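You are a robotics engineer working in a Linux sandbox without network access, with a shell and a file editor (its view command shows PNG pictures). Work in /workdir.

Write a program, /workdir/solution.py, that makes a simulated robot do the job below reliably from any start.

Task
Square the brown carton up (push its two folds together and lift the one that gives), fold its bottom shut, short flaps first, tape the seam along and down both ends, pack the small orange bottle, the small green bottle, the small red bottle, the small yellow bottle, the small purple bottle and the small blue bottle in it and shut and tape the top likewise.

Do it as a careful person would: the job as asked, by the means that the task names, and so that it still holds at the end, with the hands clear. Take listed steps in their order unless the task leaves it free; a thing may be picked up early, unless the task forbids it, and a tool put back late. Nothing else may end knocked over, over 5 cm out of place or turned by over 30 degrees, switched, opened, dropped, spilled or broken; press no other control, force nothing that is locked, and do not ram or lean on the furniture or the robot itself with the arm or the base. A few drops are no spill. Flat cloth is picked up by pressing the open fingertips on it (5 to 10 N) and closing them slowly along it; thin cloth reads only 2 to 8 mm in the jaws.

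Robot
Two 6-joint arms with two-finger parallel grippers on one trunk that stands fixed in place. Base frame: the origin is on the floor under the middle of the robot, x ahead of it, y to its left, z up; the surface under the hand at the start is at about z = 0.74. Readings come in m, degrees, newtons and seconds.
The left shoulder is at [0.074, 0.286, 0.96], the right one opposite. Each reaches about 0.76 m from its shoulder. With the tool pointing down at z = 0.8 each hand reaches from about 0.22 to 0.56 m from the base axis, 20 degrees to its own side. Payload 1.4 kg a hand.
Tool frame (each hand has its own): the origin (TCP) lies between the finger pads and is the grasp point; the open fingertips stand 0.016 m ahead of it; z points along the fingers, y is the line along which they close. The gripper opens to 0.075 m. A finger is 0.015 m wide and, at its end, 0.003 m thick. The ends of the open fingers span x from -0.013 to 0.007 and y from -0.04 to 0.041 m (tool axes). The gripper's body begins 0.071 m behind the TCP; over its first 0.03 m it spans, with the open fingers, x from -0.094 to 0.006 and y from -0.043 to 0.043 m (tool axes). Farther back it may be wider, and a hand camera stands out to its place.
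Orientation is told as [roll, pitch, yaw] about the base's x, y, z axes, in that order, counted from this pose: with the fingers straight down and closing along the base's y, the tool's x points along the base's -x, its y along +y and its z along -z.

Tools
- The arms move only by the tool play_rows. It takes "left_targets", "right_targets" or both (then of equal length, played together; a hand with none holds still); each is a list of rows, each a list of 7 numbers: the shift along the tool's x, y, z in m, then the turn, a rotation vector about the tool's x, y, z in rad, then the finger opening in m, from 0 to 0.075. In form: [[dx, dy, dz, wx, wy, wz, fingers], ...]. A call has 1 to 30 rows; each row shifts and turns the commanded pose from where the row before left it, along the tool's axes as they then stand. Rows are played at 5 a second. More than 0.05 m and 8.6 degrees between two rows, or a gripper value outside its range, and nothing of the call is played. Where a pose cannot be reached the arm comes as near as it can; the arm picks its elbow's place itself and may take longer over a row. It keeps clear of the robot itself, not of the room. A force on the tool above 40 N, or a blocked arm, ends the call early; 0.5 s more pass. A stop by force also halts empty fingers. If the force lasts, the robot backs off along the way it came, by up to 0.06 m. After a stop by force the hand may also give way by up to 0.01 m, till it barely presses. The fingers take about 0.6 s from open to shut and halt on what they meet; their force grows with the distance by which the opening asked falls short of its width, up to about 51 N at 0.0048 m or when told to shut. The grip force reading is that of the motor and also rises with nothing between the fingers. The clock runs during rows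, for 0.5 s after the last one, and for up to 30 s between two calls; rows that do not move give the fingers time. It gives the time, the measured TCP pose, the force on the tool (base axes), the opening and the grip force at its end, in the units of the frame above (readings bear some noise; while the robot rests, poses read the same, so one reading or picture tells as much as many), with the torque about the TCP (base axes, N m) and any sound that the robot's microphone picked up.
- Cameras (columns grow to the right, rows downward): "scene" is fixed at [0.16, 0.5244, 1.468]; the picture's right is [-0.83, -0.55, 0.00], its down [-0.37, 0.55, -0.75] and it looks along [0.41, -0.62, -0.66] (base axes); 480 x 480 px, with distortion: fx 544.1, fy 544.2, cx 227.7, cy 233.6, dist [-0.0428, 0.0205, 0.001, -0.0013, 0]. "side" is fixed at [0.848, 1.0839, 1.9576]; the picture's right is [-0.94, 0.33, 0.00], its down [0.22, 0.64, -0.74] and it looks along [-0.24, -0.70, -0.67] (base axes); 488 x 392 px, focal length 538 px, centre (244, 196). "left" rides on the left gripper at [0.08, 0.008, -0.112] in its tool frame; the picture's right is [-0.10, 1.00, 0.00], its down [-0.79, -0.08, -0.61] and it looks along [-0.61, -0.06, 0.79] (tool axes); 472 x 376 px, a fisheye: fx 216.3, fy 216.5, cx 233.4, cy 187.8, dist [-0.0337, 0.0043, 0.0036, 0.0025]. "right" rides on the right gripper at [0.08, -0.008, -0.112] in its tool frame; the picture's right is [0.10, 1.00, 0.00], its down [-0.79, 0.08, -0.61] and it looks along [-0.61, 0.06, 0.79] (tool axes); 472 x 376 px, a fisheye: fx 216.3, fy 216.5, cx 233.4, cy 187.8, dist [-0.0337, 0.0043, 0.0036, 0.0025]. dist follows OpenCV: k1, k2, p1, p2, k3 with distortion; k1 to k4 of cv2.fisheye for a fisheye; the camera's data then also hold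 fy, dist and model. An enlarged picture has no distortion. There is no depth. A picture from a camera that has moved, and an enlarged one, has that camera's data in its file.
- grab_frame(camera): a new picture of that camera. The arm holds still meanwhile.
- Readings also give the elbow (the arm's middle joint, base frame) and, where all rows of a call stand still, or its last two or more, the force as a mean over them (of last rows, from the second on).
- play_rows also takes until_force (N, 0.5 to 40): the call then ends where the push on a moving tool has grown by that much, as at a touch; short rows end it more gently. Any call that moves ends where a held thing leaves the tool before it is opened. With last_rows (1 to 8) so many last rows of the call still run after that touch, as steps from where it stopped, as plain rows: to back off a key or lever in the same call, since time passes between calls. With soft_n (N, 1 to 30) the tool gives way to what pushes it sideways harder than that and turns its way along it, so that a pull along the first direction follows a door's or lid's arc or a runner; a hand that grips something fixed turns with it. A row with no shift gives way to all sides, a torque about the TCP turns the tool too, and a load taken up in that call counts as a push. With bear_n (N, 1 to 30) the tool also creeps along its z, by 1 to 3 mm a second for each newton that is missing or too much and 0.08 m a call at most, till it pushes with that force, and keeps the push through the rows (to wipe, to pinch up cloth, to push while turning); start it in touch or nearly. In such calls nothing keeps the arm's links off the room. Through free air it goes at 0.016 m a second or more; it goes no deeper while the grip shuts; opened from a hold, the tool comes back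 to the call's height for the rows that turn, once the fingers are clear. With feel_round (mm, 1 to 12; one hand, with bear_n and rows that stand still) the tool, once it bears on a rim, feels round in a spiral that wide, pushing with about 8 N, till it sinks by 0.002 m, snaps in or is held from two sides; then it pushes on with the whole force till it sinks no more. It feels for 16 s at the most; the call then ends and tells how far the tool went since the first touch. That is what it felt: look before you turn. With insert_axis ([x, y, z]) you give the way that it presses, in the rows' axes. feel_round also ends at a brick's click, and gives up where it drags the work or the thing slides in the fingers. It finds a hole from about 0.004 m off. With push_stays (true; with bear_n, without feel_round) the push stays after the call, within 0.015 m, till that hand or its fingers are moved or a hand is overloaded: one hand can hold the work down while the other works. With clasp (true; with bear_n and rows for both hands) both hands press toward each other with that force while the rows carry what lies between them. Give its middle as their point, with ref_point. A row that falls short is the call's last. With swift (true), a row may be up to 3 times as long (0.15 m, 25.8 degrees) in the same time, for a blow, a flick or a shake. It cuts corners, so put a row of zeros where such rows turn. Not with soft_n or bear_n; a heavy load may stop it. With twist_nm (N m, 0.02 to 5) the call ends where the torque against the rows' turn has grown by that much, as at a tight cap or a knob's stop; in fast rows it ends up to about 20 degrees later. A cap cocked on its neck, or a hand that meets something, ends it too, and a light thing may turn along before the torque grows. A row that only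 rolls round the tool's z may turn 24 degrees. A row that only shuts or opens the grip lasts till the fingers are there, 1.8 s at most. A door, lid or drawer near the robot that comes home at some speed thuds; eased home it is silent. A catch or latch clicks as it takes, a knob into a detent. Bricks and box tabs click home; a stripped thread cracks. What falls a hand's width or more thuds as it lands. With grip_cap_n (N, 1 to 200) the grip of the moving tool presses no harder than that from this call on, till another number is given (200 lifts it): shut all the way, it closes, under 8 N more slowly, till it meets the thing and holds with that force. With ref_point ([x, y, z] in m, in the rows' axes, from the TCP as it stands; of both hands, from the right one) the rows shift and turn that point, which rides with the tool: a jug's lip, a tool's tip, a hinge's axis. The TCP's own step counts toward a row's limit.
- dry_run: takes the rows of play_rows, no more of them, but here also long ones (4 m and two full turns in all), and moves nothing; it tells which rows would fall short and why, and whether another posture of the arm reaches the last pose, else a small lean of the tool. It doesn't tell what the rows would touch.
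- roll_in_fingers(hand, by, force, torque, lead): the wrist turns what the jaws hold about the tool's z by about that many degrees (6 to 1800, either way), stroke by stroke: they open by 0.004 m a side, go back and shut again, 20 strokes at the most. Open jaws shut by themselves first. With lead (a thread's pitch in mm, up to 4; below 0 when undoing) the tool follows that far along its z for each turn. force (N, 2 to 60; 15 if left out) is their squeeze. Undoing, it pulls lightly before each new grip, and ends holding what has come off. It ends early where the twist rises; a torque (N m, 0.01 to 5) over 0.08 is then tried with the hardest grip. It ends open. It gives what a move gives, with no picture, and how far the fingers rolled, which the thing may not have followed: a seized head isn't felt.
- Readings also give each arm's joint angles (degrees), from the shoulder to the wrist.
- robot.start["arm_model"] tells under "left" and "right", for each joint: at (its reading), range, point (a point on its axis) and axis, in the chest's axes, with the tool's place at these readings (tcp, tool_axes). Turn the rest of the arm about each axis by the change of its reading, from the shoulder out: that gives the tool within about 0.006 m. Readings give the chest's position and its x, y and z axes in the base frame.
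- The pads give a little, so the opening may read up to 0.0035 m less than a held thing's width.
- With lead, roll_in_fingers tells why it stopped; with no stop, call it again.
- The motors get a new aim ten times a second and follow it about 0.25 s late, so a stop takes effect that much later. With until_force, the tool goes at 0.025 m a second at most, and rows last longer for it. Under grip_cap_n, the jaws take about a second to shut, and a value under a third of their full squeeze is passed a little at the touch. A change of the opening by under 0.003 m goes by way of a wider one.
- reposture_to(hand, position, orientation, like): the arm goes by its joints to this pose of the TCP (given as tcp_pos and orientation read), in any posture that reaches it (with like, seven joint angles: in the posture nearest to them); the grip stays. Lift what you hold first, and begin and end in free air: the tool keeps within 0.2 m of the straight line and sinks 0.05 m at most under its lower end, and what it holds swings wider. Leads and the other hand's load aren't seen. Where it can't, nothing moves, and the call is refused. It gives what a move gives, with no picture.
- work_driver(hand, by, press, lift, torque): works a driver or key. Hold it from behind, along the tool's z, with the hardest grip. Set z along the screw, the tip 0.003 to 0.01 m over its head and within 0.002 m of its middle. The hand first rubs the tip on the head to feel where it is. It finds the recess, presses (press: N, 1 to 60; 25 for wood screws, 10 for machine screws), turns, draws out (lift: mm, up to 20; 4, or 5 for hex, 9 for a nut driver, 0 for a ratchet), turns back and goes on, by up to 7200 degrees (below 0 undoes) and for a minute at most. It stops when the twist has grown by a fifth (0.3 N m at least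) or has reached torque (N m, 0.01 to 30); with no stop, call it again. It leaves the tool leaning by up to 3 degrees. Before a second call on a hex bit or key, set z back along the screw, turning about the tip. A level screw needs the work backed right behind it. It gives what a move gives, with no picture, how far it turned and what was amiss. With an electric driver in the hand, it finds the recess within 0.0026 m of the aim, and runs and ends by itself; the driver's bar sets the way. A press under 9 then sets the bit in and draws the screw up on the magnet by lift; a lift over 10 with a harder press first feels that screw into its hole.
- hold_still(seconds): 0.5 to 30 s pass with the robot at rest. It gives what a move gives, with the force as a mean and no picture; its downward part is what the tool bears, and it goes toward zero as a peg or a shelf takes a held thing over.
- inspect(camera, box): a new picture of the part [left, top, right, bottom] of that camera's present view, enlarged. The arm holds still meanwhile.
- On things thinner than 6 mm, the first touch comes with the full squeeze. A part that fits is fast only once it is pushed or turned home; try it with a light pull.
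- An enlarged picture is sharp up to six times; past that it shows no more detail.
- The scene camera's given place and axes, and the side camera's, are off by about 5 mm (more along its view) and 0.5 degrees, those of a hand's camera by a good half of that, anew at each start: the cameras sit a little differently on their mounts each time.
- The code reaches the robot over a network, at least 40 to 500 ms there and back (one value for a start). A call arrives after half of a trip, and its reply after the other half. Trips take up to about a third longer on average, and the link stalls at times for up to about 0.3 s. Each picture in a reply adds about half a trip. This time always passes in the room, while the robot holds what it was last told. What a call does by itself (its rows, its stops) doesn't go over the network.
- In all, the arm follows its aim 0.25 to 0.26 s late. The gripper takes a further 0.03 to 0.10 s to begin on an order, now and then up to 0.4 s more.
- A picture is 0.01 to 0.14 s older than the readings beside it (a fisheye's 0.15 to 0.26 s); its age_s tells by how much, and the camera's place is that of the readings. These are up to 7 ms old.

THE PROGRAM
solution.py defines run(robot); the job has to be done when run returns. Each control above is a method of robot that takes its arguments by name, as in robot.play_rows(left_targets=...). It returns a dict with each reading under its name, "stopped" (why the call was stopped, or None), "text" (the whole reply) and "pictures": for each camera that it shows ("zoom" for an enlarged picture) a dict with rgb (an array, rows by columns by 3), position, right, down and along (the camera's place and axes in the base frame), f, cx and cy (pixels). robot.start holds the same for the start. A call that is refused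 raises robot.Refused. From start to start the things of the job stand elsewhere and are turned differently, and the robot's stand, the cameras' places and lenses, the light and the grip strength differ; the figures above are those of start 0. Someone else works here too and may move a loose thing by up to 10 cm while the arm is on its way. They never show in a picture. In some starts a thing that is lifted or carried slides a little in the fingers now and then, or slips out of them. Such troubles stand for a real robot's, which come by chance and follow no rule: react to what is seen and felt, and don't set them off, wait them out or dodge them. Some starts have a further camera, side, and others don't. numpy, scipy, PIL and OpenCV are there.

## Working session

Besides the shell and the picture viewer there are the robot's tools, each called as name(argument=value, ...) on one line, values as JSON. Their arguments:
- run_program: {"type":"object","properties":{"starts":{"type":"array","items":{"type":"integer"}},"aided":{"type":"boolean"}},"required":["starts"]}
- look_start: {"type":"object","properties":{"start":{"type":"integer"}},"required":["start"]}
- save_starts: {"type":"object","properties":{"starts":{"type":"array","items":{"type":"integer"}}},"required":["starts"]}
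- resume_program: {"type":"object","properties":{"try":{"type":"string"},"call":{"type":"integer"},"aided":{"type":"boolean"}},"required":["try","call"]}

Start 0 reads:
time_s: 0.0
left_tcp_pos: [0.2685, 0.0561, 0.99]
left_orientation: [0.2, -0.7, -0.7]
left_ft_force: [-0.5, -0.1, -0.1]
left_moment: [0.01, 0.04, 0.02]
left_grip_width: 0.0749
left_grip_force: 0.0
left_joint angles: [44.4, 17.2, 0.0, 82.3, 80.1, 90.6, 43.6]
left_elbow: [0.1303, 0.2321, 1.212]
right_tcp_pos: [0.3322, -0.2761, 0.9891]
right_orientation: [0.8, -0.2, 0.2]
right_ft_force: [-0.3, 0.2, -0.3]
right_moment: [0.02, 0.0, 0.0]
right_grip_width: 0.0749
right_grip_force: 0.0
right_joint angles: [3.9, 9.6, 0.0, 92.0, 78.1, 89.2, 3.7]
right_elbow: [0.124, -0.2958, 1.2201]
chest position: [0.0001, 0.0, 0.9599]
chest axes: [[1.0, 0.0, 0.0], [0.0, 1.0, 0.0], [0.0, 0.0, 1.0]]
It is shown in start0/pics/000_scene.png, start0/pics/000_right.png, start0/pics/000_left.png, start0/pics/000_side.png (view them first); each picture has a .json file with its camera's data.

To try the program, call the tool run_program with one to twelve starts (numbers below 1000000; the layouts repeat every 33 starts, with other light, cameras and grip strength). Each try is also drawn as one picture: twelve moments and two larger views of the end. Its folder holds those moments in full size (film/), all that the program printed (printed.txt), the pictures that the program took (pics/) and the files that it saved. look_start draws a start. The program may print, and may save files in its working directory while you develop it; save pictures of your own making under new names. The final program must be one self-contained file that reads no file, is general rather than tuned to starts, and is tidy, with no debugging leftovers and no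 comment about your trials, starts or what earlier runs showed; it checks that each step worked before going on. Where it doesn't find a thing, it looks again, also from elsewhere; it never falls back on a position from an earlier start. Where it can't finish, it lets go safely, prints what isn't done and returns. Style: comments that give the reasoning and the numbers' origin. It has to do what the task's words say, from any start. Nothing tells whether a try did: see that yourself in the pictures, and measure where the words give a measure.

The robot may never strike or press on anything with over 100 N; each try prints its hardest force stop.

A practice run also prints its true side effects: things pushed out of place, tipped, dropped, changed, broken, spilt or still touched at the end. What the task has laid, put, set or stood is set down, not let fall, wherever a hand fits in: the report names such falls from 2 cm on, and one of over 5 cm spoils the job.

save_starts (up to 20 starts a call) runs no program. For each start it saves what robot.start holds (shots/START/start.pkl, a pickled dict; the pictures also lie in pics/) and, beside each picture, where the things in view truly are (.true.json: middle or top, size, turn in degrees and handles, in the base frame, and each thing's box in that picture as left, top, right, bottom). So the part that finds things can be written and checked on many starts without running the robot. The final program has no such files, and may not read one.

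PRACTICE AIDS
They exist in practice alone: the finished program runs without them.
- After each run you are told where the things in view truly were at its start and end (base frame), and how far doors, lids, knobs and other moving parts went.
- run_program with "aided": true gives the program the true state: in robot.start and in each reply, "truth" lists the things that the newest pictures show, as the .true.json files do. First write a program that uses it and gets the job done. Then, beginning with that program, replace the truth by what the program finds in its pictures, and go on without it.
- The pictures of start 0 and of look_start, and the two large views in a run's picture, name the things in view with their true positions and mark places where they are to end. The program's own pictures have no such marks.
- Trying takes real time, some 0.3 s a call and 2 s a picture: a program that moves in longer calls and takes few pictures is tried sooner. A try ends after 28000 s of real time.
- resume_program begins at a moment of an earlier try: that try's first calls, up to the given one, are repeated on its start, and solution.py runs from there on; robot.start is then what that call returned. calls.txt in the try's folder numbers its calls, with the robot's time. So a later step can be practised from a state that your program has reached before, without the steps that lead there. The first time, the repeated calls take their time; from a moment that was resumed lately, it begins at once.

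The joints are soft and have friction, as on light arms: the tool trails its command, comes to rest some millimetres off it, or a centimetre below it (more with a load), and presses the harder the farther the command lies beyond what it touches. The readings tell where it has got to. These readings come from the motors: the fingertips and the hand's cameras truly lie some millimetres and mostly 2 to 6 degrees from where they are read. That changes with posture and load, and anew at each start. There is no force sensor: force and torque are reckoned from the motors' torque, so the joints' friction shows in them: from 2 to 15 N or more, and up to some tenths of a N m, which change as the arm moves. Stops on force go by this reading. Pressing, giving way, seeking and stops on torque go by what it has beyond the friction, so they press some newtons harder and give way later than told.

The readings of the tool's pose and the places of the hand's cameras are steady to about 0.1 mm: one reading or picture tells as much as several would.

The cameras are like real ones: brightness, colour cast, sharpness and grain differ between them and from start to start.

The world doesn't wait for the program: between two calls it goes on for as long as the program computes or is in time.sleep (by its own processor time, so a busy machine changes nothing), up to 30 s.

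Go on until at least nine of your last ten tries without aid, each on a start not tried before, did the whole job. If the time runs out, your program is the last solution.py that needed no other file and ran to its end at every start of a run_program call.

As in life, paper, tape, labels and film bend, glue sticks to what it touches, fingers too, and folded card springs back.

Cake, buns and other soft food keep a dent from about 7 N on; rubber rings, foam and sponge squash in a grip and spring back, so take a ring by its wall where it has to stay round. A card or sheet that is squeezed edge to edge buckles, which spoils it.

```bash
cd /workdir; ls -laR . | head -60; cat start0/pics/*.json; nproc; free -g
```

```text
.:
total 16
drwxr-xr-x  4 agent agent 4096 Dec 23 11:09 .
drwxr-xr-x 22 root  root  4096 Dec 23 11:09 ..
drwxr-xr-x  2 agent agent 4096 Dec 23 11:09 pics
drwxr-xr-x  3 agent agent 4096 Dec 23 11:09 start0

./pics:
total 8
drwxr-xr-x 2 agent agent 4096 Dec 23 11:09 .
drwxr-xr-x 4 agent agent 4096 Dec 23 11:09 ..

./start0:
total 12
drwxr-xr-x 3 agent agent 4096 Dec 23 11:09 .
drwxr-xr-x 4 agent agent 4096 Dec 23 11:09 ..
drwxr-xr-x 2 agent agent 4096 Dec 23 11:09 pics

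./start0/pics:
total 1192
drwxr-xr-x 2 agent agent   4096 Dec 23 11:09 .
drwxr-xr-x 3 agent agent   4096 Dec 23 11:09 ..
-rw-r--r-- 1 agent agent    275 Jan  1  1970 000_left.json
-rw-r--r-- 1 agent agent 281657 Jan  1  1970 000_left.png
-rw-r--r-- 1 agent agent    273 Jan  1  1970 000_right.json
-rw-r--r-- 1 agent agent 270519 Jan  1  1970 000_right.png
-rw-r--r-- 1 agent agent    274 Jan  1  1970 000_scene.json
-rw-r--r-- 1 agent agent 354753 Jan  1  1970 000_scene.png
-rw-r--r-- 1 agent agent    197 Jan  1  1970 000_side.json
-rw-r--r-- 1 agent agent 282283 Jan  1  1970 000_side.png
{"position": [0.1876, 0.0656, 1.1004], "right": [0.1114, 0.9938, 0.0039], "down": [0.7777, -0.0896, 0.6222], "along": [0.6187, -0.0663, -0.7828], "f": 216.3, "cx": 233.4, "cy": 187.8, "fy": 216.5, "dist": [-0.0337, 0.0043, 0.0036, 0.0025], "model": "fisheye", "age_s": 0.158}{"position": [0.2515, -0.2855, 1.1001], "right": [-0.0999, 0.995, 0.0132], "down": [0.7844, 0.0706, 0.6163], "along": [0.6123, 0.0719, -0.7874], "f": 216.3, "cx": 233.4, "cy": 187.8, "fy": 216.5, "dist": [-0.0337, 0.0043, 0.0036, 0.0025], "model": "fisheye", "age_s": 0.17}{"position": [0.16, 0.5244, 1.468], "right": [-0.8343, -0.5513, 0.0], "down": [-0.3654, 0.5529, -0.7488], "along": [0.4129, -0.6248, -0.6627], "f": 544.1, "cx": 227.7, "cy": 233.6, "fy": 544.2, "dist": [-0.0428, 0.0205, 0.001, -0.0013, 0], "model": "radial", "age_s": 0.025}{"position": [0.848, 1.0839, 1.9576], "right": [-0.9447, 0.3279, 0.0], "down": [0.2205, 0.6353, -0.7401], "along": [-0.2427, -0.6992, -0.6724], "f": 538.5, "cx": 244.0, "cy": 196.0, "age_s": 0.046}2
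               total        used        free      shared  buff/cache   available
Mem:               3           0           3           0           0           3
Swap:              0           0           0
```

View /workdir/start0/pics/000_scene.png

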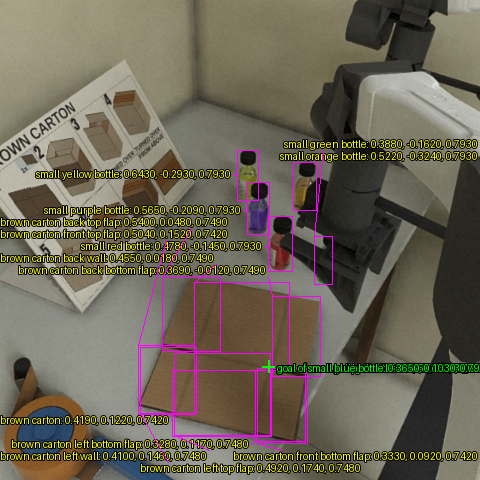

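View /workdir/start0/pics/000_side.png

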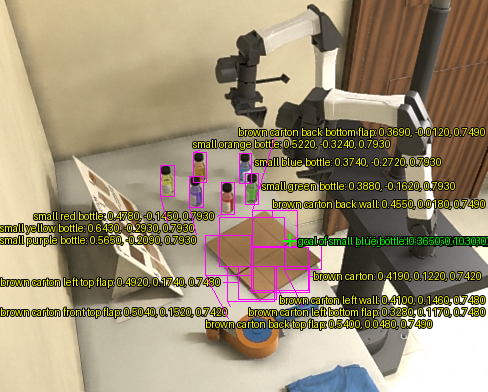

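View /workdir/start0/pics/000_left.png

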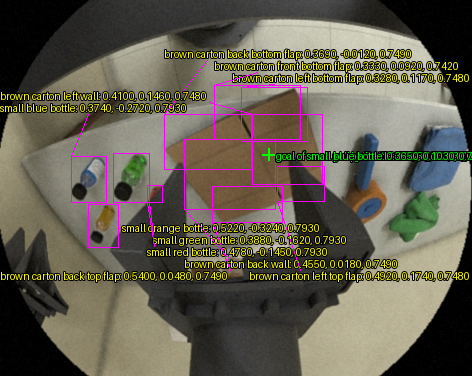

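View /workdir/start0/pics/000_right.png

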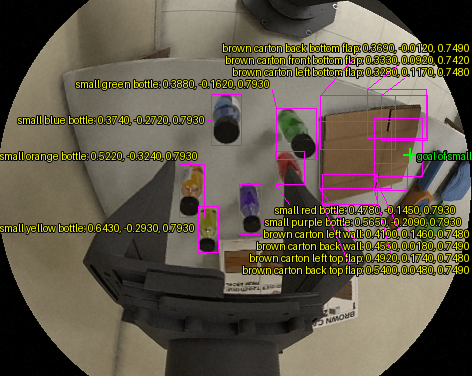

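save_starts(starts=[0,1,2,3,4,5,6,7,8,9,10,11,12,13,14,15,16,17,18,19])

```text
shots/0: start.pkl, pics/000_scene.true.json, pics/000_right.true.json, pics/000_left.true.json, pics/000_side.true.json
shots/1: start.pkl, pics/000_scene.true.json, pics/000_right.true.json, pics/000_left.true.json, pics/000_side.true.json
shots/2: start.pkl, pics/000_scene.true.json, pics/000_right.true.json, pics/000_left.true.json, pics/000_side.true.json
shots/3: start.pkl, pics/000_scene.true.json, pics/000_right.true.json, pics/000_left.true.json, pics/000_side.true.json
shots/4: start.pkl, pics/000_scene.true.json, pics/000_right.true.json, pics/000_left.true.json, pics/000_side.true.json
shots/5: start.pkl, pics/000_scene.true.json, pics/000_right.true.json, pics/000_left.true.json, pics/000_side.true.json
shots/6: start.pkl, pics/000_scene.true.json, pics/000_right.true.json, pics/000_left.true.json, pics/000_side.true.json
shots/7: start.pkl, pics/000_scene.true.json, pics/000_right.true.json, pics/000_left.true.json, pics/000_side.true.json
shots/8: start.pkl, pics/000_scene.true.json, pics/000_right.true.json, pics/000_left.true.json, pics/000_side.true.json
shots/9: start.pkl, pics/000_scene.true.json, pics/000_right.true.json, pics/000_left.true.json, pics/000_side.true.json
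shots/10: start.pkl, pics/000_scene.true.json, pics/000_right.true.json, pics/000_left.true.json, pics/000_side.true.json
shots/11: start.pkl, pics/000_scene.true.json, pics/000_right.true.json, pics/000_left.true.json, pics/000_side.true.json
shots/12: start.pkl, pics/000_scene.true.json, pics/000_right.true.json, pics/000_left.true.json, pics/000_side.true.json
shots/13: start.pkl, pics/000_scene.true.json, pics/000_right.true.json, pics/000_left.true.json, pics/000_side.true.json
shots/14: start.pkl, pics/000_scene.true.json, pics/000_right.true.json, pics/000_left.true.json, pics/000_side.true.json
shots/15: start.pkl, pics/000_scene.true.json, pics/000_right.true.json, pics/000_left.true.json, pics/000_side.true.json
shots/16: start.pkl, pics/000_scene.true.json, pics/000_right.true.json, pics/000_left.true.json, pics/000_side.true.json
shots/17: start.pkl, pics/000_scene.true.json, pics/000_right.true.json, pics/000_left.true.json, pics/000_side.true.json
shots/18: start.pkl, pics/000_scene.true.json, pics/000_right.true.json, pics/000_left.true.json, pics/000_side.true.json
shots/19: start.pkl, pics/000_scene.true.json, pics/000_right.true.json, pics/000_left.true.json, pics/000_side.true.json
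```

```bash
cd /workdir; ls shots/0 shots/0/pics; cat shots/0/pics/000_side.true.json; echo; python3 -c "
import pickle,pprint
d=pickle.load(open('shots/0/start.pkl','rb'))
for k,v in d.items():
    if k=='pictures':
        for c,p in v.items(): print(c,{a:(b if a!='rgb' else b.shape) for a,b in p.items()})
    else: print(k); pprint.pprint(v,width=200)
"; python3 -V; pip list 2>/dev/null
```

```text
shots/0:
pics
start.pkl

shots/0/pics:
000_left.json
000_left.png
000_left.true.json
000_right.json
000_right.png
000_right.true.json
000_scene.json
000_scene.png
000_scene.true.json
000_side.json
000_side.png
000_side.true.json
{"time_s": 0.0, "things": [{"name": "brown carton", "centre": [0.419, 0.122, 0.742], "size": [0.16, 0.125, 0.004], "yaw": -71.0, "tilt": 0, "foot_top_z": [0.74, 0.743], "box": [251, 266, 309, 292]}, {"name": "small orange bottle", "centre": [0.522, -0.324, 0.793], "size": [0.042, 0.042, 0.107], "yaw": -30.0, "tilt": 0, "foot_top_z": [0.74, 0.847], "box": [193, 152, 206, 182]}, {"name": "brown carton inside", "top": [0.365, 0.103, 0.798], "size": [0.148, 0.098], "yaw": -71.0}, {"name": "small green bottle", "centre": [0.388, -0.162, 0.793], "size": [0.042, 0.042, 0.107], "yaw": 78.0, "tilt": 0, "foot_top_z": [0.74, 0.847], "box": [245, 173, 258, 204]}, {"name": "small red bottle", "centre": [0.478, -0.145, 0.793], "size": [0.042, 0.042, 0.107], "yaw": 131.0, "tilt": 0, "foot_top_z": [0.74, 0.847], "box": [221, 182, 234, 214]}, {"name": "small yellow bottle", "centre": [0.643, -0.293, 0.793], "size": [0.042, 0.042, 0.107], "yaw": 147.0, "tilt": 0, "foot_top_z": [0.74, 0.847], "box": [160, 165, 174, 196]}, {"name": "small purple bottle", "centre": [0.565, -0.209, 0.793], "size": [0.042, 0.042, 0.107], "yaw": 109.0, "tilt": 0, "foot_top_z": [0.74, 0.847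], "box": [189, 176, 203, 207]}, {"name": "small blue bottle", "centre": [0.374, -0.272, 0.793], "size": [0.042, 0.042, 0.107], "yaw": -164.0, "tilt": 0, "foot_top_z": [0.74, 0.847], "box": [239, 153, 251, 183]}, {"name": "brown carton left bottom flap", "centre": [0.328, 0.117, 0.748], "handles": [[0.315, 0.094, 0.748]], "moves": "turns", "axis": [0.33, -0.94, 0.03], "pivot": [0.355, 0.126, 0.748], "now": 0.0, "shut_open": [90.0, 0.0], "box": [284, 239, 321, 269]}, {"name": "brown carton front bottom flap", "centre": [0.333, 0.092, 0.742], "handles": [[0.306, 0.11, 0.742]], "moves": "turns", "axis": [-0.33, 0.94, 0.0], "pivot": [0.359, 0.101, 0.742], "now": 0.0, "shut_open": [90.0, 0.0]}, {"name": "brown carton back bottom flap", "centre": [0.369, -0.012, 0.749], "handles": [[0.358, -0.042, 0.749]], "moves": "turns", "axis": [0.33, -0.94, 0.0], "pivot": [0.395, -0.002, 0.749], "now": 0.0, "shut_open": [90.0, 0.0], "box": [252, 210, 297, 246]}, {"name": "brown carton left wall", "centre": [0.41, 0.146, 0.748], "moves": "turns", "axis": [-0.94, -0.33, 0.0], "pivot": [0.428, 0.094, 0.748], "now": 2.0, "shut_open": [90.0, 0.0], "box": [253, 247, 308, 290]}, {"name": "brown carton back wall", "centre": [0.455, 0.018, 0.749], "moves": "turns", "axis": [-0.94, -0.33, 0.0], "pivot": [0.481, -0.057, 0.748], "now": 178.0, "shut_open": [90.0, 0.0], "box": [219, 217, 284, 266]}, {"name": "brown carton left top flap", "centre": [0.492, 0.174, 0.748], "handles": [[0.511, 0.181, 0.748]], "moves": "turns", "axis": [-0.33, 0.94, -0.03], "pivot": [0.466, 0.165, 0.748], "now": 0.0, "shut_open": [90.0, 0.0], "box": [238, 266, 276, 299]}, {"name": "brown carton front top flap", "centre": [0.504, 0.152, 0.742], "handles": [[0.523, 0.158, 0.742]], "moves": "turns", "axis": [0.33, -0.94, 0.0],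 "pivot": [0.478, 0.142, 0.742], "now": 0.0, "shut_open": [90.0, 0.0], "box": [227, 266, 274, 301]}, {"name": "brown carton back top flap", "centre": [0.54, 0.048, 0.749], "handles": [[0.559, 0.054, 0.749]], "moves": "turns", "axis": [-0.33, 0.94, 0.0], "pivot": [0.514, 0.039, 0.749], "now": 0.0, "shut_open": [90.0, 0.0], "box": [205, 235, 251, 275]}]}
stopped
None
text
('time_s: 0.0\n'
 'left_tcp_pos: [0.2685, 0.0561, 0.99]\n'
 'left_orientation: [0.2, -0.7, -0.7]\n'
 'left_ft_force: [-0.5, -0.1, -0.1]\n'
 'left_moment: [0.01, 0.04, 0.02]\n'
 'left_grip_width: 0.0749\n'
 'left_grip_force: 0.0\n'
 'left_joint angles: [44.4, 17.2, 0.0, 82.3, 80.1, 90.6, 43.6]\n'
 'left_elbow: [0.1303, 0.2321, 1.212]\n'
 'right_tcp_pos: [0.3322, -0.2761, 0.9891]\n'
 'right_orientation: [0.8, -0.2, 0.2]\n'
 'right_ft_force: [-0.3, 0.2, -0.3]\n'
 'right_moment: [0.02, 0.0, 0.0]\n'
 'right_grip_width: 0.0749\n'
 'right_grip_force: 0.0\n'
 'right_joint angles: [3.9, 9.6, 0.0, 92.0, 78.1, 89.2, 3.7]\n'
 'right_elbow: [0.124, -0.2958, 1.2201]\n'
 'chest position: [0.0001, 0.0, 0.9599]\n'
 'chest axes: [[1.0, 0.0, 0.0], [0.0, 1.0, 0.0], [0.0, 0.0, 1.0]]')
time_s
0.0
left_tcp_pos
[0.2685, 0.0561, 0.99]
left_orientation
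[0.2, -0.7, -0.7]
left_ft_force
[-0.5, -0.1, -0.1]
left_moment
[0.01, 0.04, 0.02]
left_grip_width
0.0749
left_grip_force
0.0
left_joint angles
[44.4, 17.2, 0.0, 82.3, 80.1, 90.6, 43.6]
left_elbow
[0.1303, 0.2321, 1.212]
right_tcp_pos
[0.3322, -0.2761, 0.9891]
right_orientation
[0.8, -0.2, 0.2]
right_ft_force
[-0.3, 0.2, -0.3]
right_moment
[0.02, 0.0, 0.0]
right_grip_width
0.0749
right_grip_force
0.0
right_joint angles
[3.9, 9.6, 0.0, 92.0, 78.1, 89.2, 3.7]
right_elbow
[0.124, -0.2958, 1.2201]
chest position
[0.0001, 0.0, 0.9599]
chest axes
[[1.0, 0.0, 0.0], [0.0, 1.0, 0.0], [0.0, 0.0, 1.0]]
scene {'position': array([0.16  , 0.5244, 1.468 ]), 'right': array([-0.8343, -0.5513,  0.    ]), 'down': array([-0.3654,  0.5529, -0.7488]), 'along': array([ 0.4129, -0.6248, -0.6627]), 'f': 544.1, 'cx': 227.7, 'cy': 233.6, 'fy': 544.2, 'dist': array([-0.0428,  0.0205,  0.001 , -0.0013,  0.    ]), 'model': 'radial', 'age_s': 0.025, 'rgb': (480, 480, 3)}
right {'position': array([ 0.2515, -0.2855,  1.1001]), 'right': array([-0.0999,  0.995 ,  0.0132]), 'down': array([0.7844, 0.0706, 0.6163]), 'along': array([ 0.6123,  0.0719, -0.7874]), 'f': 216.3, 'cx': 233.4, 'cy': 187.8, 'fy': 216.5, 'dist': array([-0.0337,  0.0043,  0.0036,  0.0025]), 'model': 'fisheye', 'age_s': 0.17, 'rgb': (376, 472, 3)}
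left {'position': array([0.1876, 0.0656, 1.1004]), 'right': array([0.1114, 0.9938, 0.0039]), 'down': array([ 0.7777, -0.0896,  0.6222]), 'along': array([ 0.6187, -0.0663, -0.7828]), 'f': 216.3, 'cx': 233.4, 'cy': 187.8, 'fy': 216.5, 'dist': array([-0.0337,  0.0043,  0.0036,  0.0025]), 'model': 'fisheye', 'age_s': 0.158, 'rgb': (376, 472, 3)}
side {'position': array([0.848 , 1.0839, 1.9576]), 'right': array([-0.9447,  0.3279,  0.    ]), 'down': array([ 0.2205,  0.6353, -0.7401]), 'along': array([-0.2427, -0.6992, -0.6724]), 'f': 538.5, 'cx': 244.0, 'cy': 196.0, 'age_s': 0.046, 'rgb': (392, 488, 3)}
arm_model
{'left': {'at': [44.37, 17.17, 0.0, 82.3, 80.09, 90.62, 43.63],
          'axis': [[0.0, 0.0, -1.0], [0.6992, 0.7149, 0.0], [0.0, 0.0, 0.0], [0.6992, 0.7149, 0.0], [0.6992, 0.7149, 0.0], [0.7149, -0.6992, 0.0076], [-0.0131, -0.0025, 0.9999]],
          'point': [[0.06, 0.3, -0.0409], [0.0743, 0.286, 0.0], [0.0743, 0.286, 0.0], [0.13, 0.2315, 0.2522], [0.3098, 0.0556, 0.2711], [0.3385, 0.0276, 0.1974], [0.3107, 0.0553, 0.1618]],
          'range': [[-148.0, 173.0], [-88.0, 118.0], [0.0, 0.0], [2.0, 175.0], [-88.0, 88.0], [2.0, 178.0], [-118.0, 118.0]],
          'slides': [False, False, False, False, False, False, False],
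          'tcp': [0.2684, 0.0562, 0.0302],
          'tool_axes': [[-0.9998, 0.0128, -0.013], [0.0127, 0.9999, 0.0026], [0.0131, 0.0025, -0.9999]]},
 'right': {'at': [3.94, 9.59, 0.0, 92.04, 78.09, 89.22, 3.72],
           'axis': [[0.0, 0.0, 1.0], [-0.0687, 0.9976, 0.0], [0.0, 0.0, 0.0], [-0.0687, 0.9976, 0.0], [-0.0687, 0.9976, 0.0], [-0.9976, -0.0687, -0.0047], [0.0038, 0.0138, -0.9999]],
           'point': [[0.06, -0.3, -0.0409], [0.08, -0.2986, 0.0], [0.08, -0.2986, 0.0], [0.1238, -0.2956, 0.2603], [0.3753, -0.2783, 0.2697], [0.4151, -0.2756, 0.1959], [0.3758, -0.2778, 0.1604]],
           'range': [[-148.0, 173.0], [-88.0, 118.0], [0.0, 0.0], [2.0, 175.0], [-88.0, 88.0], [2.0, 178.0], [-118.0, 118.0]],
           'slides': [False, False, False, False, False, False, False],
           'tcp': [0.3323, -0.2761, 0.0292],
           'tool_axes': [[-1.0, -0.0039, -0.0039], [-0.0039, 0.9999, 0.0138], [0.0038, 0.0138, -0.9999]]}}
Python 3.13.15
```

save_starts(starts=[20,21,22,23,24,25,26,27,28,29,30,31,32])

```text
shots/20: start.pkl, pics/000_scene.true.json, pics/000_right.true.json, pics/000_left.true.json, pics/000_side.true.json
shots/21: start.pkl, pics/000_scene.true.json, pics/000_right.true.json, pics/000_left.true.json, pics/000_side.true.json
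shots/22: start.pkl, pics/000_scene.true.json, pics/000_right.true.json, pics/000_left.true.json, pics/000_side.true.json
shots/23: start.pkl, pics/000_scene.true.json, pics/000_right.true.json, pics/000_left.true.json, pics/000_side.true.json
shots/24: start.pkl, pics/000_scene.true.json, pics/000_right.true.json, pics/000_left.true.json, pics/000_side.true.json
shots/25: start.pkl, pics/000_scene.true.json, pics/000_right.true.json, pics/000_left.true.json, pics/000_side.true.json
shots/26: start.pkl, pics/000_scene.true.json, pics/000_right.true.json, pics/000_left.true.json, pics/000_side.true.json
shots/27: start.pkl, pics/000_scene.true.json, pics/000_right.true.json, pics/000_left.true.json, pics/000_side.true.json
shots/28: start.pkl, pics/000_scene.true.json, pics/000_right.true.json, pics/000_left.true.json, pics/000_side.true.json
shots/29: start.pkl, pics/000_scene.true.json, pics/000_right.true.json, pics/000_left.true.json, pics/000_side.true.json
shots/30: start.pkl, pics/000_scene.true.json, pics/000_right.true.json, pics/000_left.true.json, pics/000_side.true.json
shots/31: start.pkl, pics/000_scene.true.json, pics/000_right.true.json, pics/000_left.true.json, pics/000_side.true.json
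shots/32: start.pkl, pics/000_scene.true.json, pics/000_right.true.json, pics/000_left.true.json, pics/000_side.true.json
```

```bash
cd /workdir; mkdir -p v; python3 -c "
import cv2,numpy as np, scipy; print(cv2.__version__, np.__version__, scipy.__version__)
import importlib
for m in ['matplotlib','torch','sklearn','mujoco','skimage','numba']:
    try: importlib.import_module(m); print(m,'ok')
    except Exception as e: print(m,'no')
import pickle
for cam in ['scene','side','left','right']:
  for g in range(3):
    ims=[]
    for s in range(g*12,min(33,g*12+12)):
        d=pickle.load(open(f'shots/{s}/start.pkl','rb'))
        im=d['pictures'][cam]['rgb'][:,:,::-1].copy() if cam in d['pictures'] else np.zeros((392,488,3),np.uint8)
        if g==0 or 1: im=cv2.resize(im,(480,480 if cam=='scene' else 384))
        cv2.putText(im,str(s),(5,20),0,0.7,(0,0,255),2); ims.append(im)
    while len(ims)<12: ims.append(ims[0]*0)
    cv2.imwrite(f'v/{cam}{g}.png',np.vstack([np.hstack(ims[i*4:i*4+4]) for i in range(3)]))
"; which gcc g++ cc
```

```text
4.12.0 2.3.5 1.16.1
matplotlib no
torch no
sklearn no
mujoco ok
skimage no
numba nowhich: no gcc in (/usr/local/sbin:/usr/local/bin:/usr/sbin:/usr/bin:/sbin:/bin)
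which: no g++ in (/usr/local/sbin:/usr/local/bin:/usr/sbin:/usr/bin:/sbin:/bin)
which: no cc in (/usr/local/sbin:/usr/local/bin:/usr/sbin:/usr/bin:/sbin:/bin)
```

View /workdir/v/scene0.png

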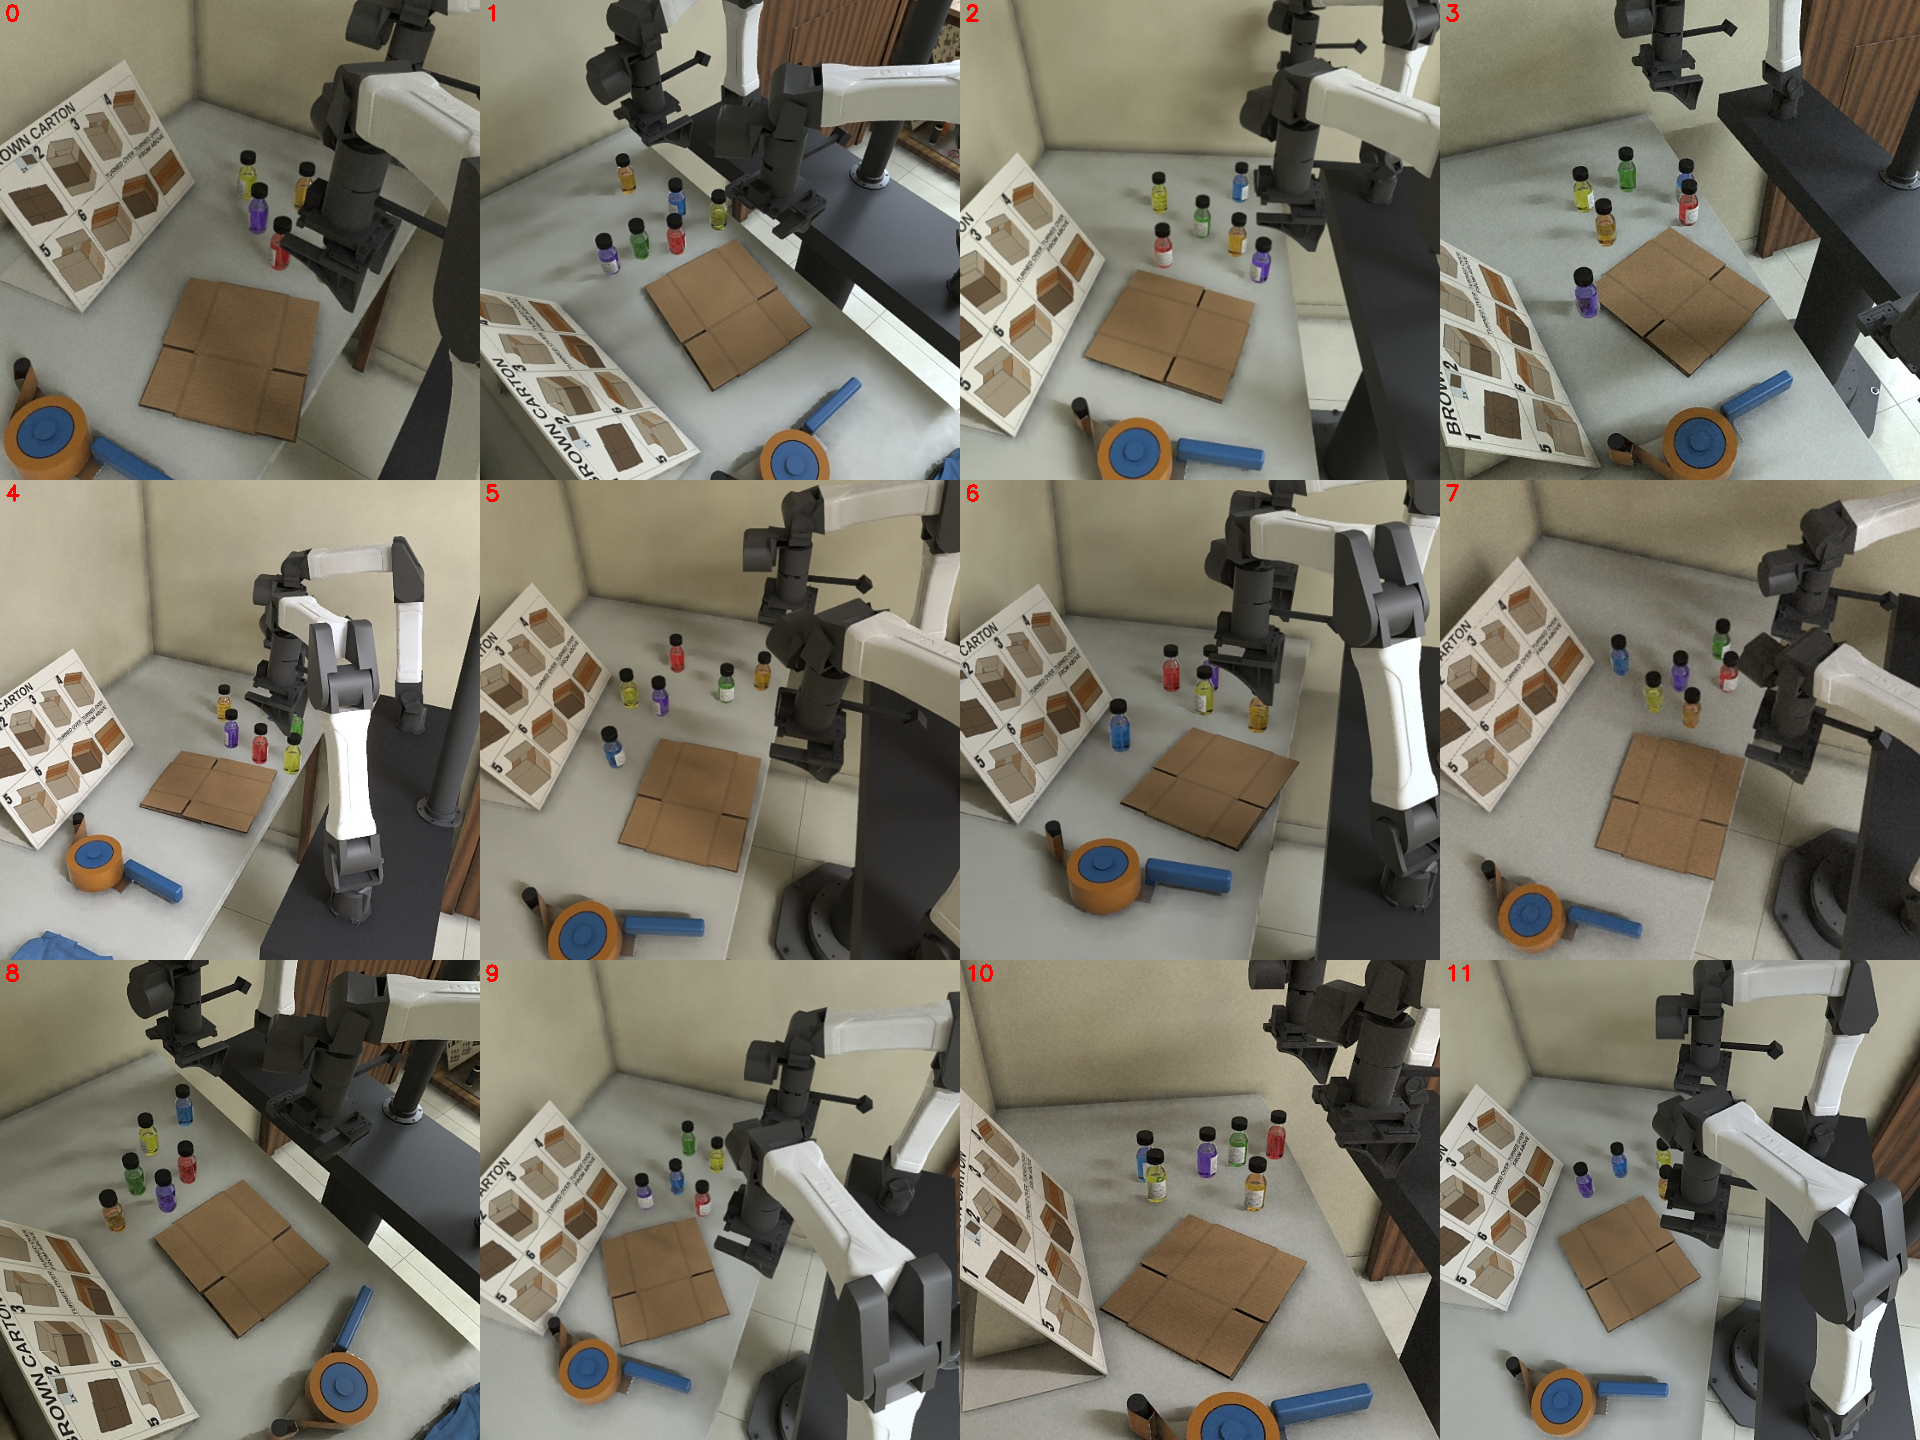

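View /workdir/v/side0.png

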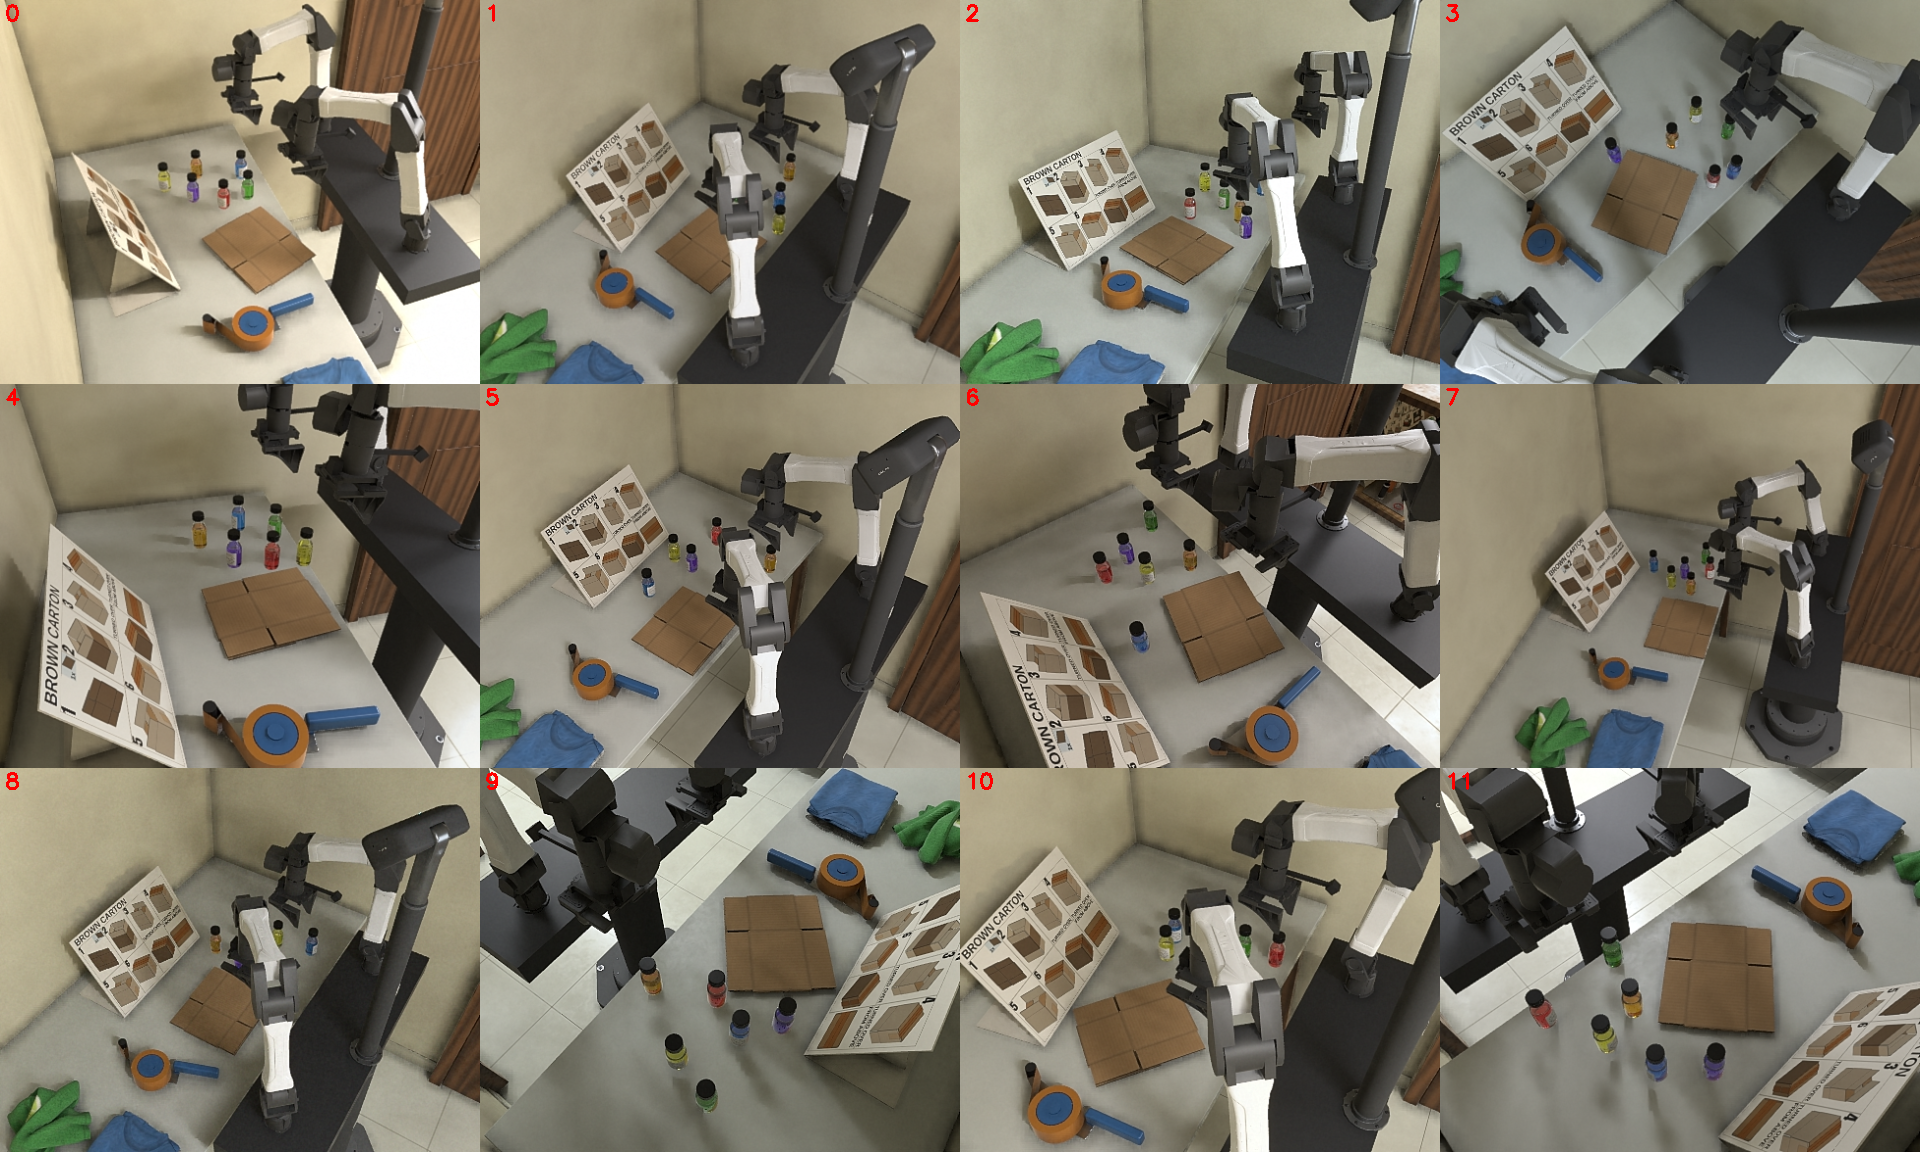

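```bash
cd /workdir; python3 -c "
import json,glob
names=set()
for s in range(33):
    T={}
    for f in glob.glob(f'shots/{s}/pics/*.true.json'):
        for t in json.load(open(f))['things']: T[t['name']]=t
    names|=set(T)
    c=T.get('brown carton'); i=T.get('brown carton inside')
    print(s,c and (c['centre'],c['size'],c['yaw'],c['tilt']), i and i['size'], [ (t['centre'][:2]) for n,t in T.items() if 'bottle' in n], T.get('small red bottle',{}).get('size'))
    for n,t in T.items():
        if 'carton' not in n and 'bottle' not in n: print('     ',{k:v for k,v in t.items() if k!='box'})
print(names)
"
```

```text
0 ([0.419, 0.122, 0.742], [0.16, 0.125, 0.004], -71.0, 0) [0.148, 0.098] [[0.522, -0.324], [0.388, -0.162], [0.478, -0.145], [0.643, -0.293], [0.565, -0.209], [0.374, -0.272]] [0.042, 0.042, 0.107]
1 ([0.386, 0.049, 0.742], [0.16, 0.125, 0.004], -97.0, 0) [0.148, 0.098] [[0.34, -0.424], [0.431, -0.232], [0.362, -0.191], [0.243, -0.185], [0.505, -0.241], [0.295, -0.275]] [0.042, 0.042, 0.107]
2 ([0.439, 0.024, 0.742], [0.16, 0.125, 0.004], -16.0, 0) [0.148, 0.098] [[0.37, -0.221], [0.451, -0.28], [0.532, -0.175], [0.561, -0.367], [0.321, -0.143], [0.359, -0.426]] [0.042, 0.042, 0.107]
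3 ([0.443, 0.08, 0.742], [0.16, 0.125, 0.004], -65.0, 0) [0.148, 0.098] [[0.549, -0.158], [0.452, -0.307], [0.367, -0.152], [0.565, -0.275], [0.635, 0.003], [0.345, -0.218]] [0.042, 0.042, 0.107]
      {'name': 'folded blue t-shirt', 'centre': [0.445, 0.615, 0.771], 'size': [0.215, 0.244, 0.021], 'yaw': -179.0, 'tilt': 0, 'foot_top_z': [0.761, 0.781]}
      {'name': 'folded white t-shirt', 'centre': [0.451, 0.61, 0.75], 'size': [0.215, 0.244, 0.021], 'yaw': 179.0, 'tilt': 0, 'foot_top_z': [0.74, 0.761]}
      {'name': 'blue tape gun', 'centre': [0.522, 0.313, 0.769], 'size': [0.307, 0.125, 0.058], 'yaw': 7.0, 'tilt': 0, 'foot_top_z': [0.74, 0.798], 'handles': [[0.432, 0.284, 0.769]]}
4 None [0.148, 0.098] [[0.574, -0.302], [0.351, -0.292], [0.403, -0.157], [0.313, -0.152], [0.499, -0.189], [0.444, -0.366]] [0.042, 0.042, 0.107]
5 ([0.481, 0.116, 0.742], [0.16, 0.125, 0.004], -89.0, 0) [0.148, 0.098] [[0.412, -0.312], [0.491, -0.244], [0.644, -0.321], [0.715, -0.163], [0.632, -0.158], [0.678, 0.016]] [0.042, 0.042, 0.107]
6 ([0.39, 0.059, 0.742], [0.16, 0.125, 0.004], -106.0, 0) [0.148, 0.098] [[0.322, -0.195], [0.321, -0.403], [0.541, -0.312], [0.446, -0.234], [0.454, -0.332], [0.579, -0.064]] [0.042, 0.042, 0.107]
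7 ([0.516, 0.222, 0.742], [0.16, 0.125, 0.004], -89.0, 0) [0.148, 0.098] [[0.537, -0.028], [0.524, -0.229], [0.485, -0.144], [0.625, -0.043], [0.587, -0.113], [0.728, -0.116]] [0.042, 0.042, 0.107]
8 ([0.412, 0.066, 0.742], [0.16, 0.125, 0.004], -88.0, 0) [0.148, 0.098] [[0.579, -0.192], [0.497, -0.247], [0.389, -0.208], [0.411, -0.328], [0.468, -0.171], [0.293, -0.358]] [0.042, 0.042, 0.107]
9 ([0.476, 0.033, 0.742], [0.16, 0.125, 0.004], -53.0, 0) [0.148, 0.098] [[0.356, -0.273], [0.598, -0.404], [0.486, -0.217], [0.502, -0.371], [0.632, -0.187], [0.574, -0.261]] [0.042, 0.042, 0.107]
10 ([0.536, 0.027, 0.742], [0.16, 0.125, 0.004], -130.0, 0) [0.148, 0.098] [[0.378, -0.214], [0.381, -0.367], [0.292, -0.386], [0.564, -0.264], [0.453, -0.334], [0.578, -0.334]] [0.042, 0.042, 0.107]
      {'name': 'blue tape gun', 'centre': [0.479, 0.251, 0.769], 'size': [0.307, 0.125, 0.058], 'yaw': 4.0, 'tilt': 0, 'foot_top_z': [0.74, 0.798], 'handles': [[0.387, 0.228, 0.769]]}
11 ([0.43, 0.057, 0.742], [0.16, 0.125, 0.004], -48.0, 0) [0.148, 0.098] [[0.409, -0.177], [0.284, -0.131], [0.306, -0.325], [0.433, -0.266], [0.615, -0.151], [0.545, -0.23]] [0.042, 0.042, 0.107]
12 ([0.403, 0.099, 0.742], [0.16, 0.125, 0.004], -119.0, 0) [0.148, 0.098] [[0.445, -0.36], [0.513, -0.149], [0.261, -0.19], [0.376, -0.194], [0.25, -0.272], [0.486, -0.245]] [0.042, 0.042, 0.107]
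13 ([0.433, 0.014, 0.742], [0.16, 0.125, 0.004], -113.0, 0) [0.148, 0.098] [[0.377, -0.202], [0.453, -0.345], [0.567, -0.35], [0.5, -0.189], [0.439, -0.269], [0.635, -0.196]] [0.042, 0.042, 0.107]
14 ([0.396, -0.028, 0.742], [0.16, 0.125, 0.004], -2.0, 0) [0.148, 0.098] [[0.636, -0.356], [0.354, -0.329], [0.519, -0.384], [0.445, -0.221], [0.358, -0.455], [0.532, -0.292]] [0.042, 0.042, 0.107]
      {'name': 'blue tape gun', 'centre': [0.443, 0.252, 0.769], 'size': [0.307, 0.125, 0.058], 'yaw': -1.0, 'tilt': 0, 'foot_top_z': [0.74, 0.798], 'handles': [[0.35, 0.236, 0.769]]}
      {'name': 'folded blue t-shirt', 'centre': [0.395, 0.515, 0.771], 'size': [0.215, 0.244, 0.021], 'yaw': -179.0, 'tilt': 0, 'foot_top_z': [0.761, 0.781]}
      {'name': 'folded white t-shirt', 'centre': [0.401, 0.51, 0.75], 'size': [0.215, 0.244, 0.021], 'yaw': 179.0, 'tilt': 0, 'foot_top_z': [0.74, 0.761]}
15 ([0.398, 0.033, 0.742], [0.16, 0.125, 0.004], -108.0, 0) [0.148, 0.098] [[0.585, -0.178], [0.323, -0.258], [0.502, -0.167], [0.452, -0.247], [0.519, -0.357], [0.422, -0.33]] [0.042, 0.042, 0.107]
16 ([0.422, -0.027, 0.742], [0.16, 0.125, 0.004], -123.0, 0) [0.148, 0.098] [[0.551, -0.389], [0.293, -0.275], [0.45, -0.335], [0.353, -0.345], [0.351, -0.475], [0.369, -0.257]] [0.042, 0.042, 0.107]
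      {'name': 'blue tape gun', 'centre': [0.459, 0.237, 0.769], 'size': [0.307, 0.125, 0.058], 'yaw': 7.0, 'tilt': 0, 'foot_top_z': [0.74, 0.798], 'handles': [[0.368, 0.208, 0.769]]}
      {'name': 'folded blue t-shirt', 'centre': [0.395, 0.515, 0.771], 'size': [0.215, 0.244, 0.021], 'yaw': -179.0, 'tilt': 0, 'foot_top_z': [0.761, 0.781]}
      {'name': 'folded white t-shirt', 'centre': [0.401, 0.51, 0.75], 'size': [0.215, 0.244, 0.021], 'yaw': 179.0, 'tilt': 0, 'foot_top_z': [0.74, 0.761]}
17 ([0.475, 0.127, 0.742], [0.16, 0.125, 0.004], -65.0, 0) [0.148, 0.098] [[0.685, -0.05], [0.473, -0.124], [0.408, -0.203], [0.56, -0.181], [0.494, -0.257], [0.615, -0.278]] [0.042, 0.042, 0.107]
18 ([0.435, 0.188, 0.742], [0.16, 0.125, 0.004], -104.0, 0) [0.148, 0.098] [[0.619, 0.069], [0.523, -0.257], [0.575, -0.15], [0.592, -0.058], [0.477, -0.098], [0.363, -0.123]] [0.042, 0.042, 0.107]
19 ([0.447, 0.135, 0.742], [0.16, 0.125, 0.004], -85.0, 0) [0.148, 0.098] [[0.331, -0.147], [0.441, -0.141], [0.509, -0.13], [0.325, -0.246], [0.576, -0.177], [0.538, -0.236]] [0.042, 0.042, 0.107]
20 ([0.483, 0.171, 0.742], [0.16, 0.125, 0.004], -53.0, 0) [0.148, 0.098] [[0.457, -0.311], [0.488, -0.21], [0.537, -0.085], [0.651, -0.164], [0.384, -0.172], [0.669, -0.036]] [0.042, 0.042, 0.107]
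21 ([0.488, 0.151, 0.742], [0.16, 0.125, 0.004], -53.0, 0) [0.148, 0.098] [[0.653, -0.285], [0.452, -0.165], [0.479, -0.082], [0.616, -0.207], [0.426, -0.284], [0.542, -0.178]] [0.042, 0.042, 0.107]
22 ([0.332, 0.123, 0.742], [0.16, 0.125, 0.004], -118.0, 0) [0.148, 0.098] [[0.533, -0.07], [0.238, -0.151], [0.458, -0.169], [0.347, -0.119], [0.406, -0.326], [0.388, -0.215]] [0.042, 0.042, 0.107]
23 ([0.424, 0.034, 0.742], [0.16, 0.125, 0.004], -53.0, 0) [0.148, 0.098] [[0.363, -0.188], [0.564, -0.294], [0.446, -0.299], [0.616, -0.185], [0.36, -0.305], [0.508, -0.191]] [0.042, 0.042, 0.107]
24 ([0.372, 0.133, 0.742], [0.16, 0.125, 0.004], -76.0, 0) [0.148, 0.098] [[0.397, -0.342], [0.342, -0.231], [0.579, -0.115], [0.574, -0.226], [0.305, -0.138], [0.447, -0.175]] [0.042, 0.042, 0.107]
25 ([0.483, 0.126, 0.742], [0.16, 0.125, 0.004], -89.0, 0) [0.148, 0.098] [[0.469, -0.107], [0.634, -0.321], [0.723, -0.037], [0.461, -0.271], [0.641, -0.149], [0.589, -0.253]] [0.042, 0.042, 0.107]
26 ([0.453, 0.131, 0.742], [0.16, 0.125, 0.004], -90.0, 0) [0.148, 0.098] [[0.37, -0.137], [0.567, -0.192], [0.482, -0.103], [0.449, -0.196], [0.359, -0.297], [0.421, -0.268]] [0.042, 0.042, 0.107]
27 ([0.424, 0.072, 0.742], [0.16, 0.125, 0.004], -60.0, 0) [0.148, 0.098] [[0.311, -0.305], [0.476, -0.148], [0.432, -0.244], [0.342, -0.138], [0.547, -0.125], [0.254, -0.173]] [0.042, 0.042, 0.107]
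28 ([0.488, 0.019, 0.742], [0.16, 0.125, 0.004], -84.0, 0) [0.148, 0.098] [[0.544, -0.207], [0.431, -0.323], [0.681, -0.133], [0.652, -0.261], [0.513, -0.343], [0.365, -0.227]] [0.042, 0.042, 0.107]
29 ([0.514, 0.057, 0.742], [0.16, 0.125, 0.004], -109.0, 0) [0.148, 0.098] [[0.589, -0.198], [0.354, -0.183], [0.368, -0.269], [0.653, -0.045], [0.441, -0.162], [0.509, -0.344]] [0.042, 0.042, 0.107]
      {'name': 'folded blue t-shirt', 'centre': [0.445, 0.615, 0.771], 'size': [0.215, 0.244, 0.021], 'yaw': -179.0, 'tilt': 0, 'foot_top_z': [0.761, 0.781]}
      {'name': 'folded white t-shirt', 'centre': [0.451, 0.61, 0.75], 'size': [0.215, 0.244, 0.021], 'yaw': 179.0, 'tilt': 0, 'foot_top_z': [0.74, 0.761]}
      {'name': 'blue tape gun', 'centre': [0.515, 0.308, 0.769], 'size': [0.307, 0.125, 0.058], 'yaw': 10.0, 'tilt': 0, 'foot_top_z': [0.74, 0.798], 'handles': [[0.426, 0.276, 0.769]]}
30 None [0.148, 0.098] [[0.475, -0.085], [0.44, -0.193], [0.6, -0.124], [0.591, -0.062], [0.688, -0.195], [0.585, -0.254]] [0.042, 0.042, 0.107]
31 None [0.148, 0.098] [[0.513, -0.129], [0.517, -0.228], [0.418, -0.207], [0.653, -0.195], [0.562, -0.03], [0.682, -0.12]] [0.042, 0.042, 0.107]
32 ([0.353, 0.202, 0.742], [0.16, 0.125, 0.004], -70.0, 0) [0.148, 0.098] [[0.533, -0.104], [0.455, -0.211], [0.573, 0.055], [0.394, -0.128], [0.475, -0.303], [0.304, -0.122]] [0.042, 0.042, 0.107]
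{'blue tape gun', 'brown carton left wall', 'brown carton', 'brown carton front bottom flap', 'brown carton back wall', 'folded blue t-shirt', 'brown carton front top flap', 'brown carton left bottom flap', 'small blue bottle', 'small purple bottle', 'brown carton left top flap', 'brown carton back top flap', 'folded white t-shirt', 'brown carton right wall', 'brown carton back bottom flap', 'small green bottle', 'small red bottle', 'brown carton inside', 'small orange bottle', 'brown carton right bottom flap', 'small yellow bottle'}
```

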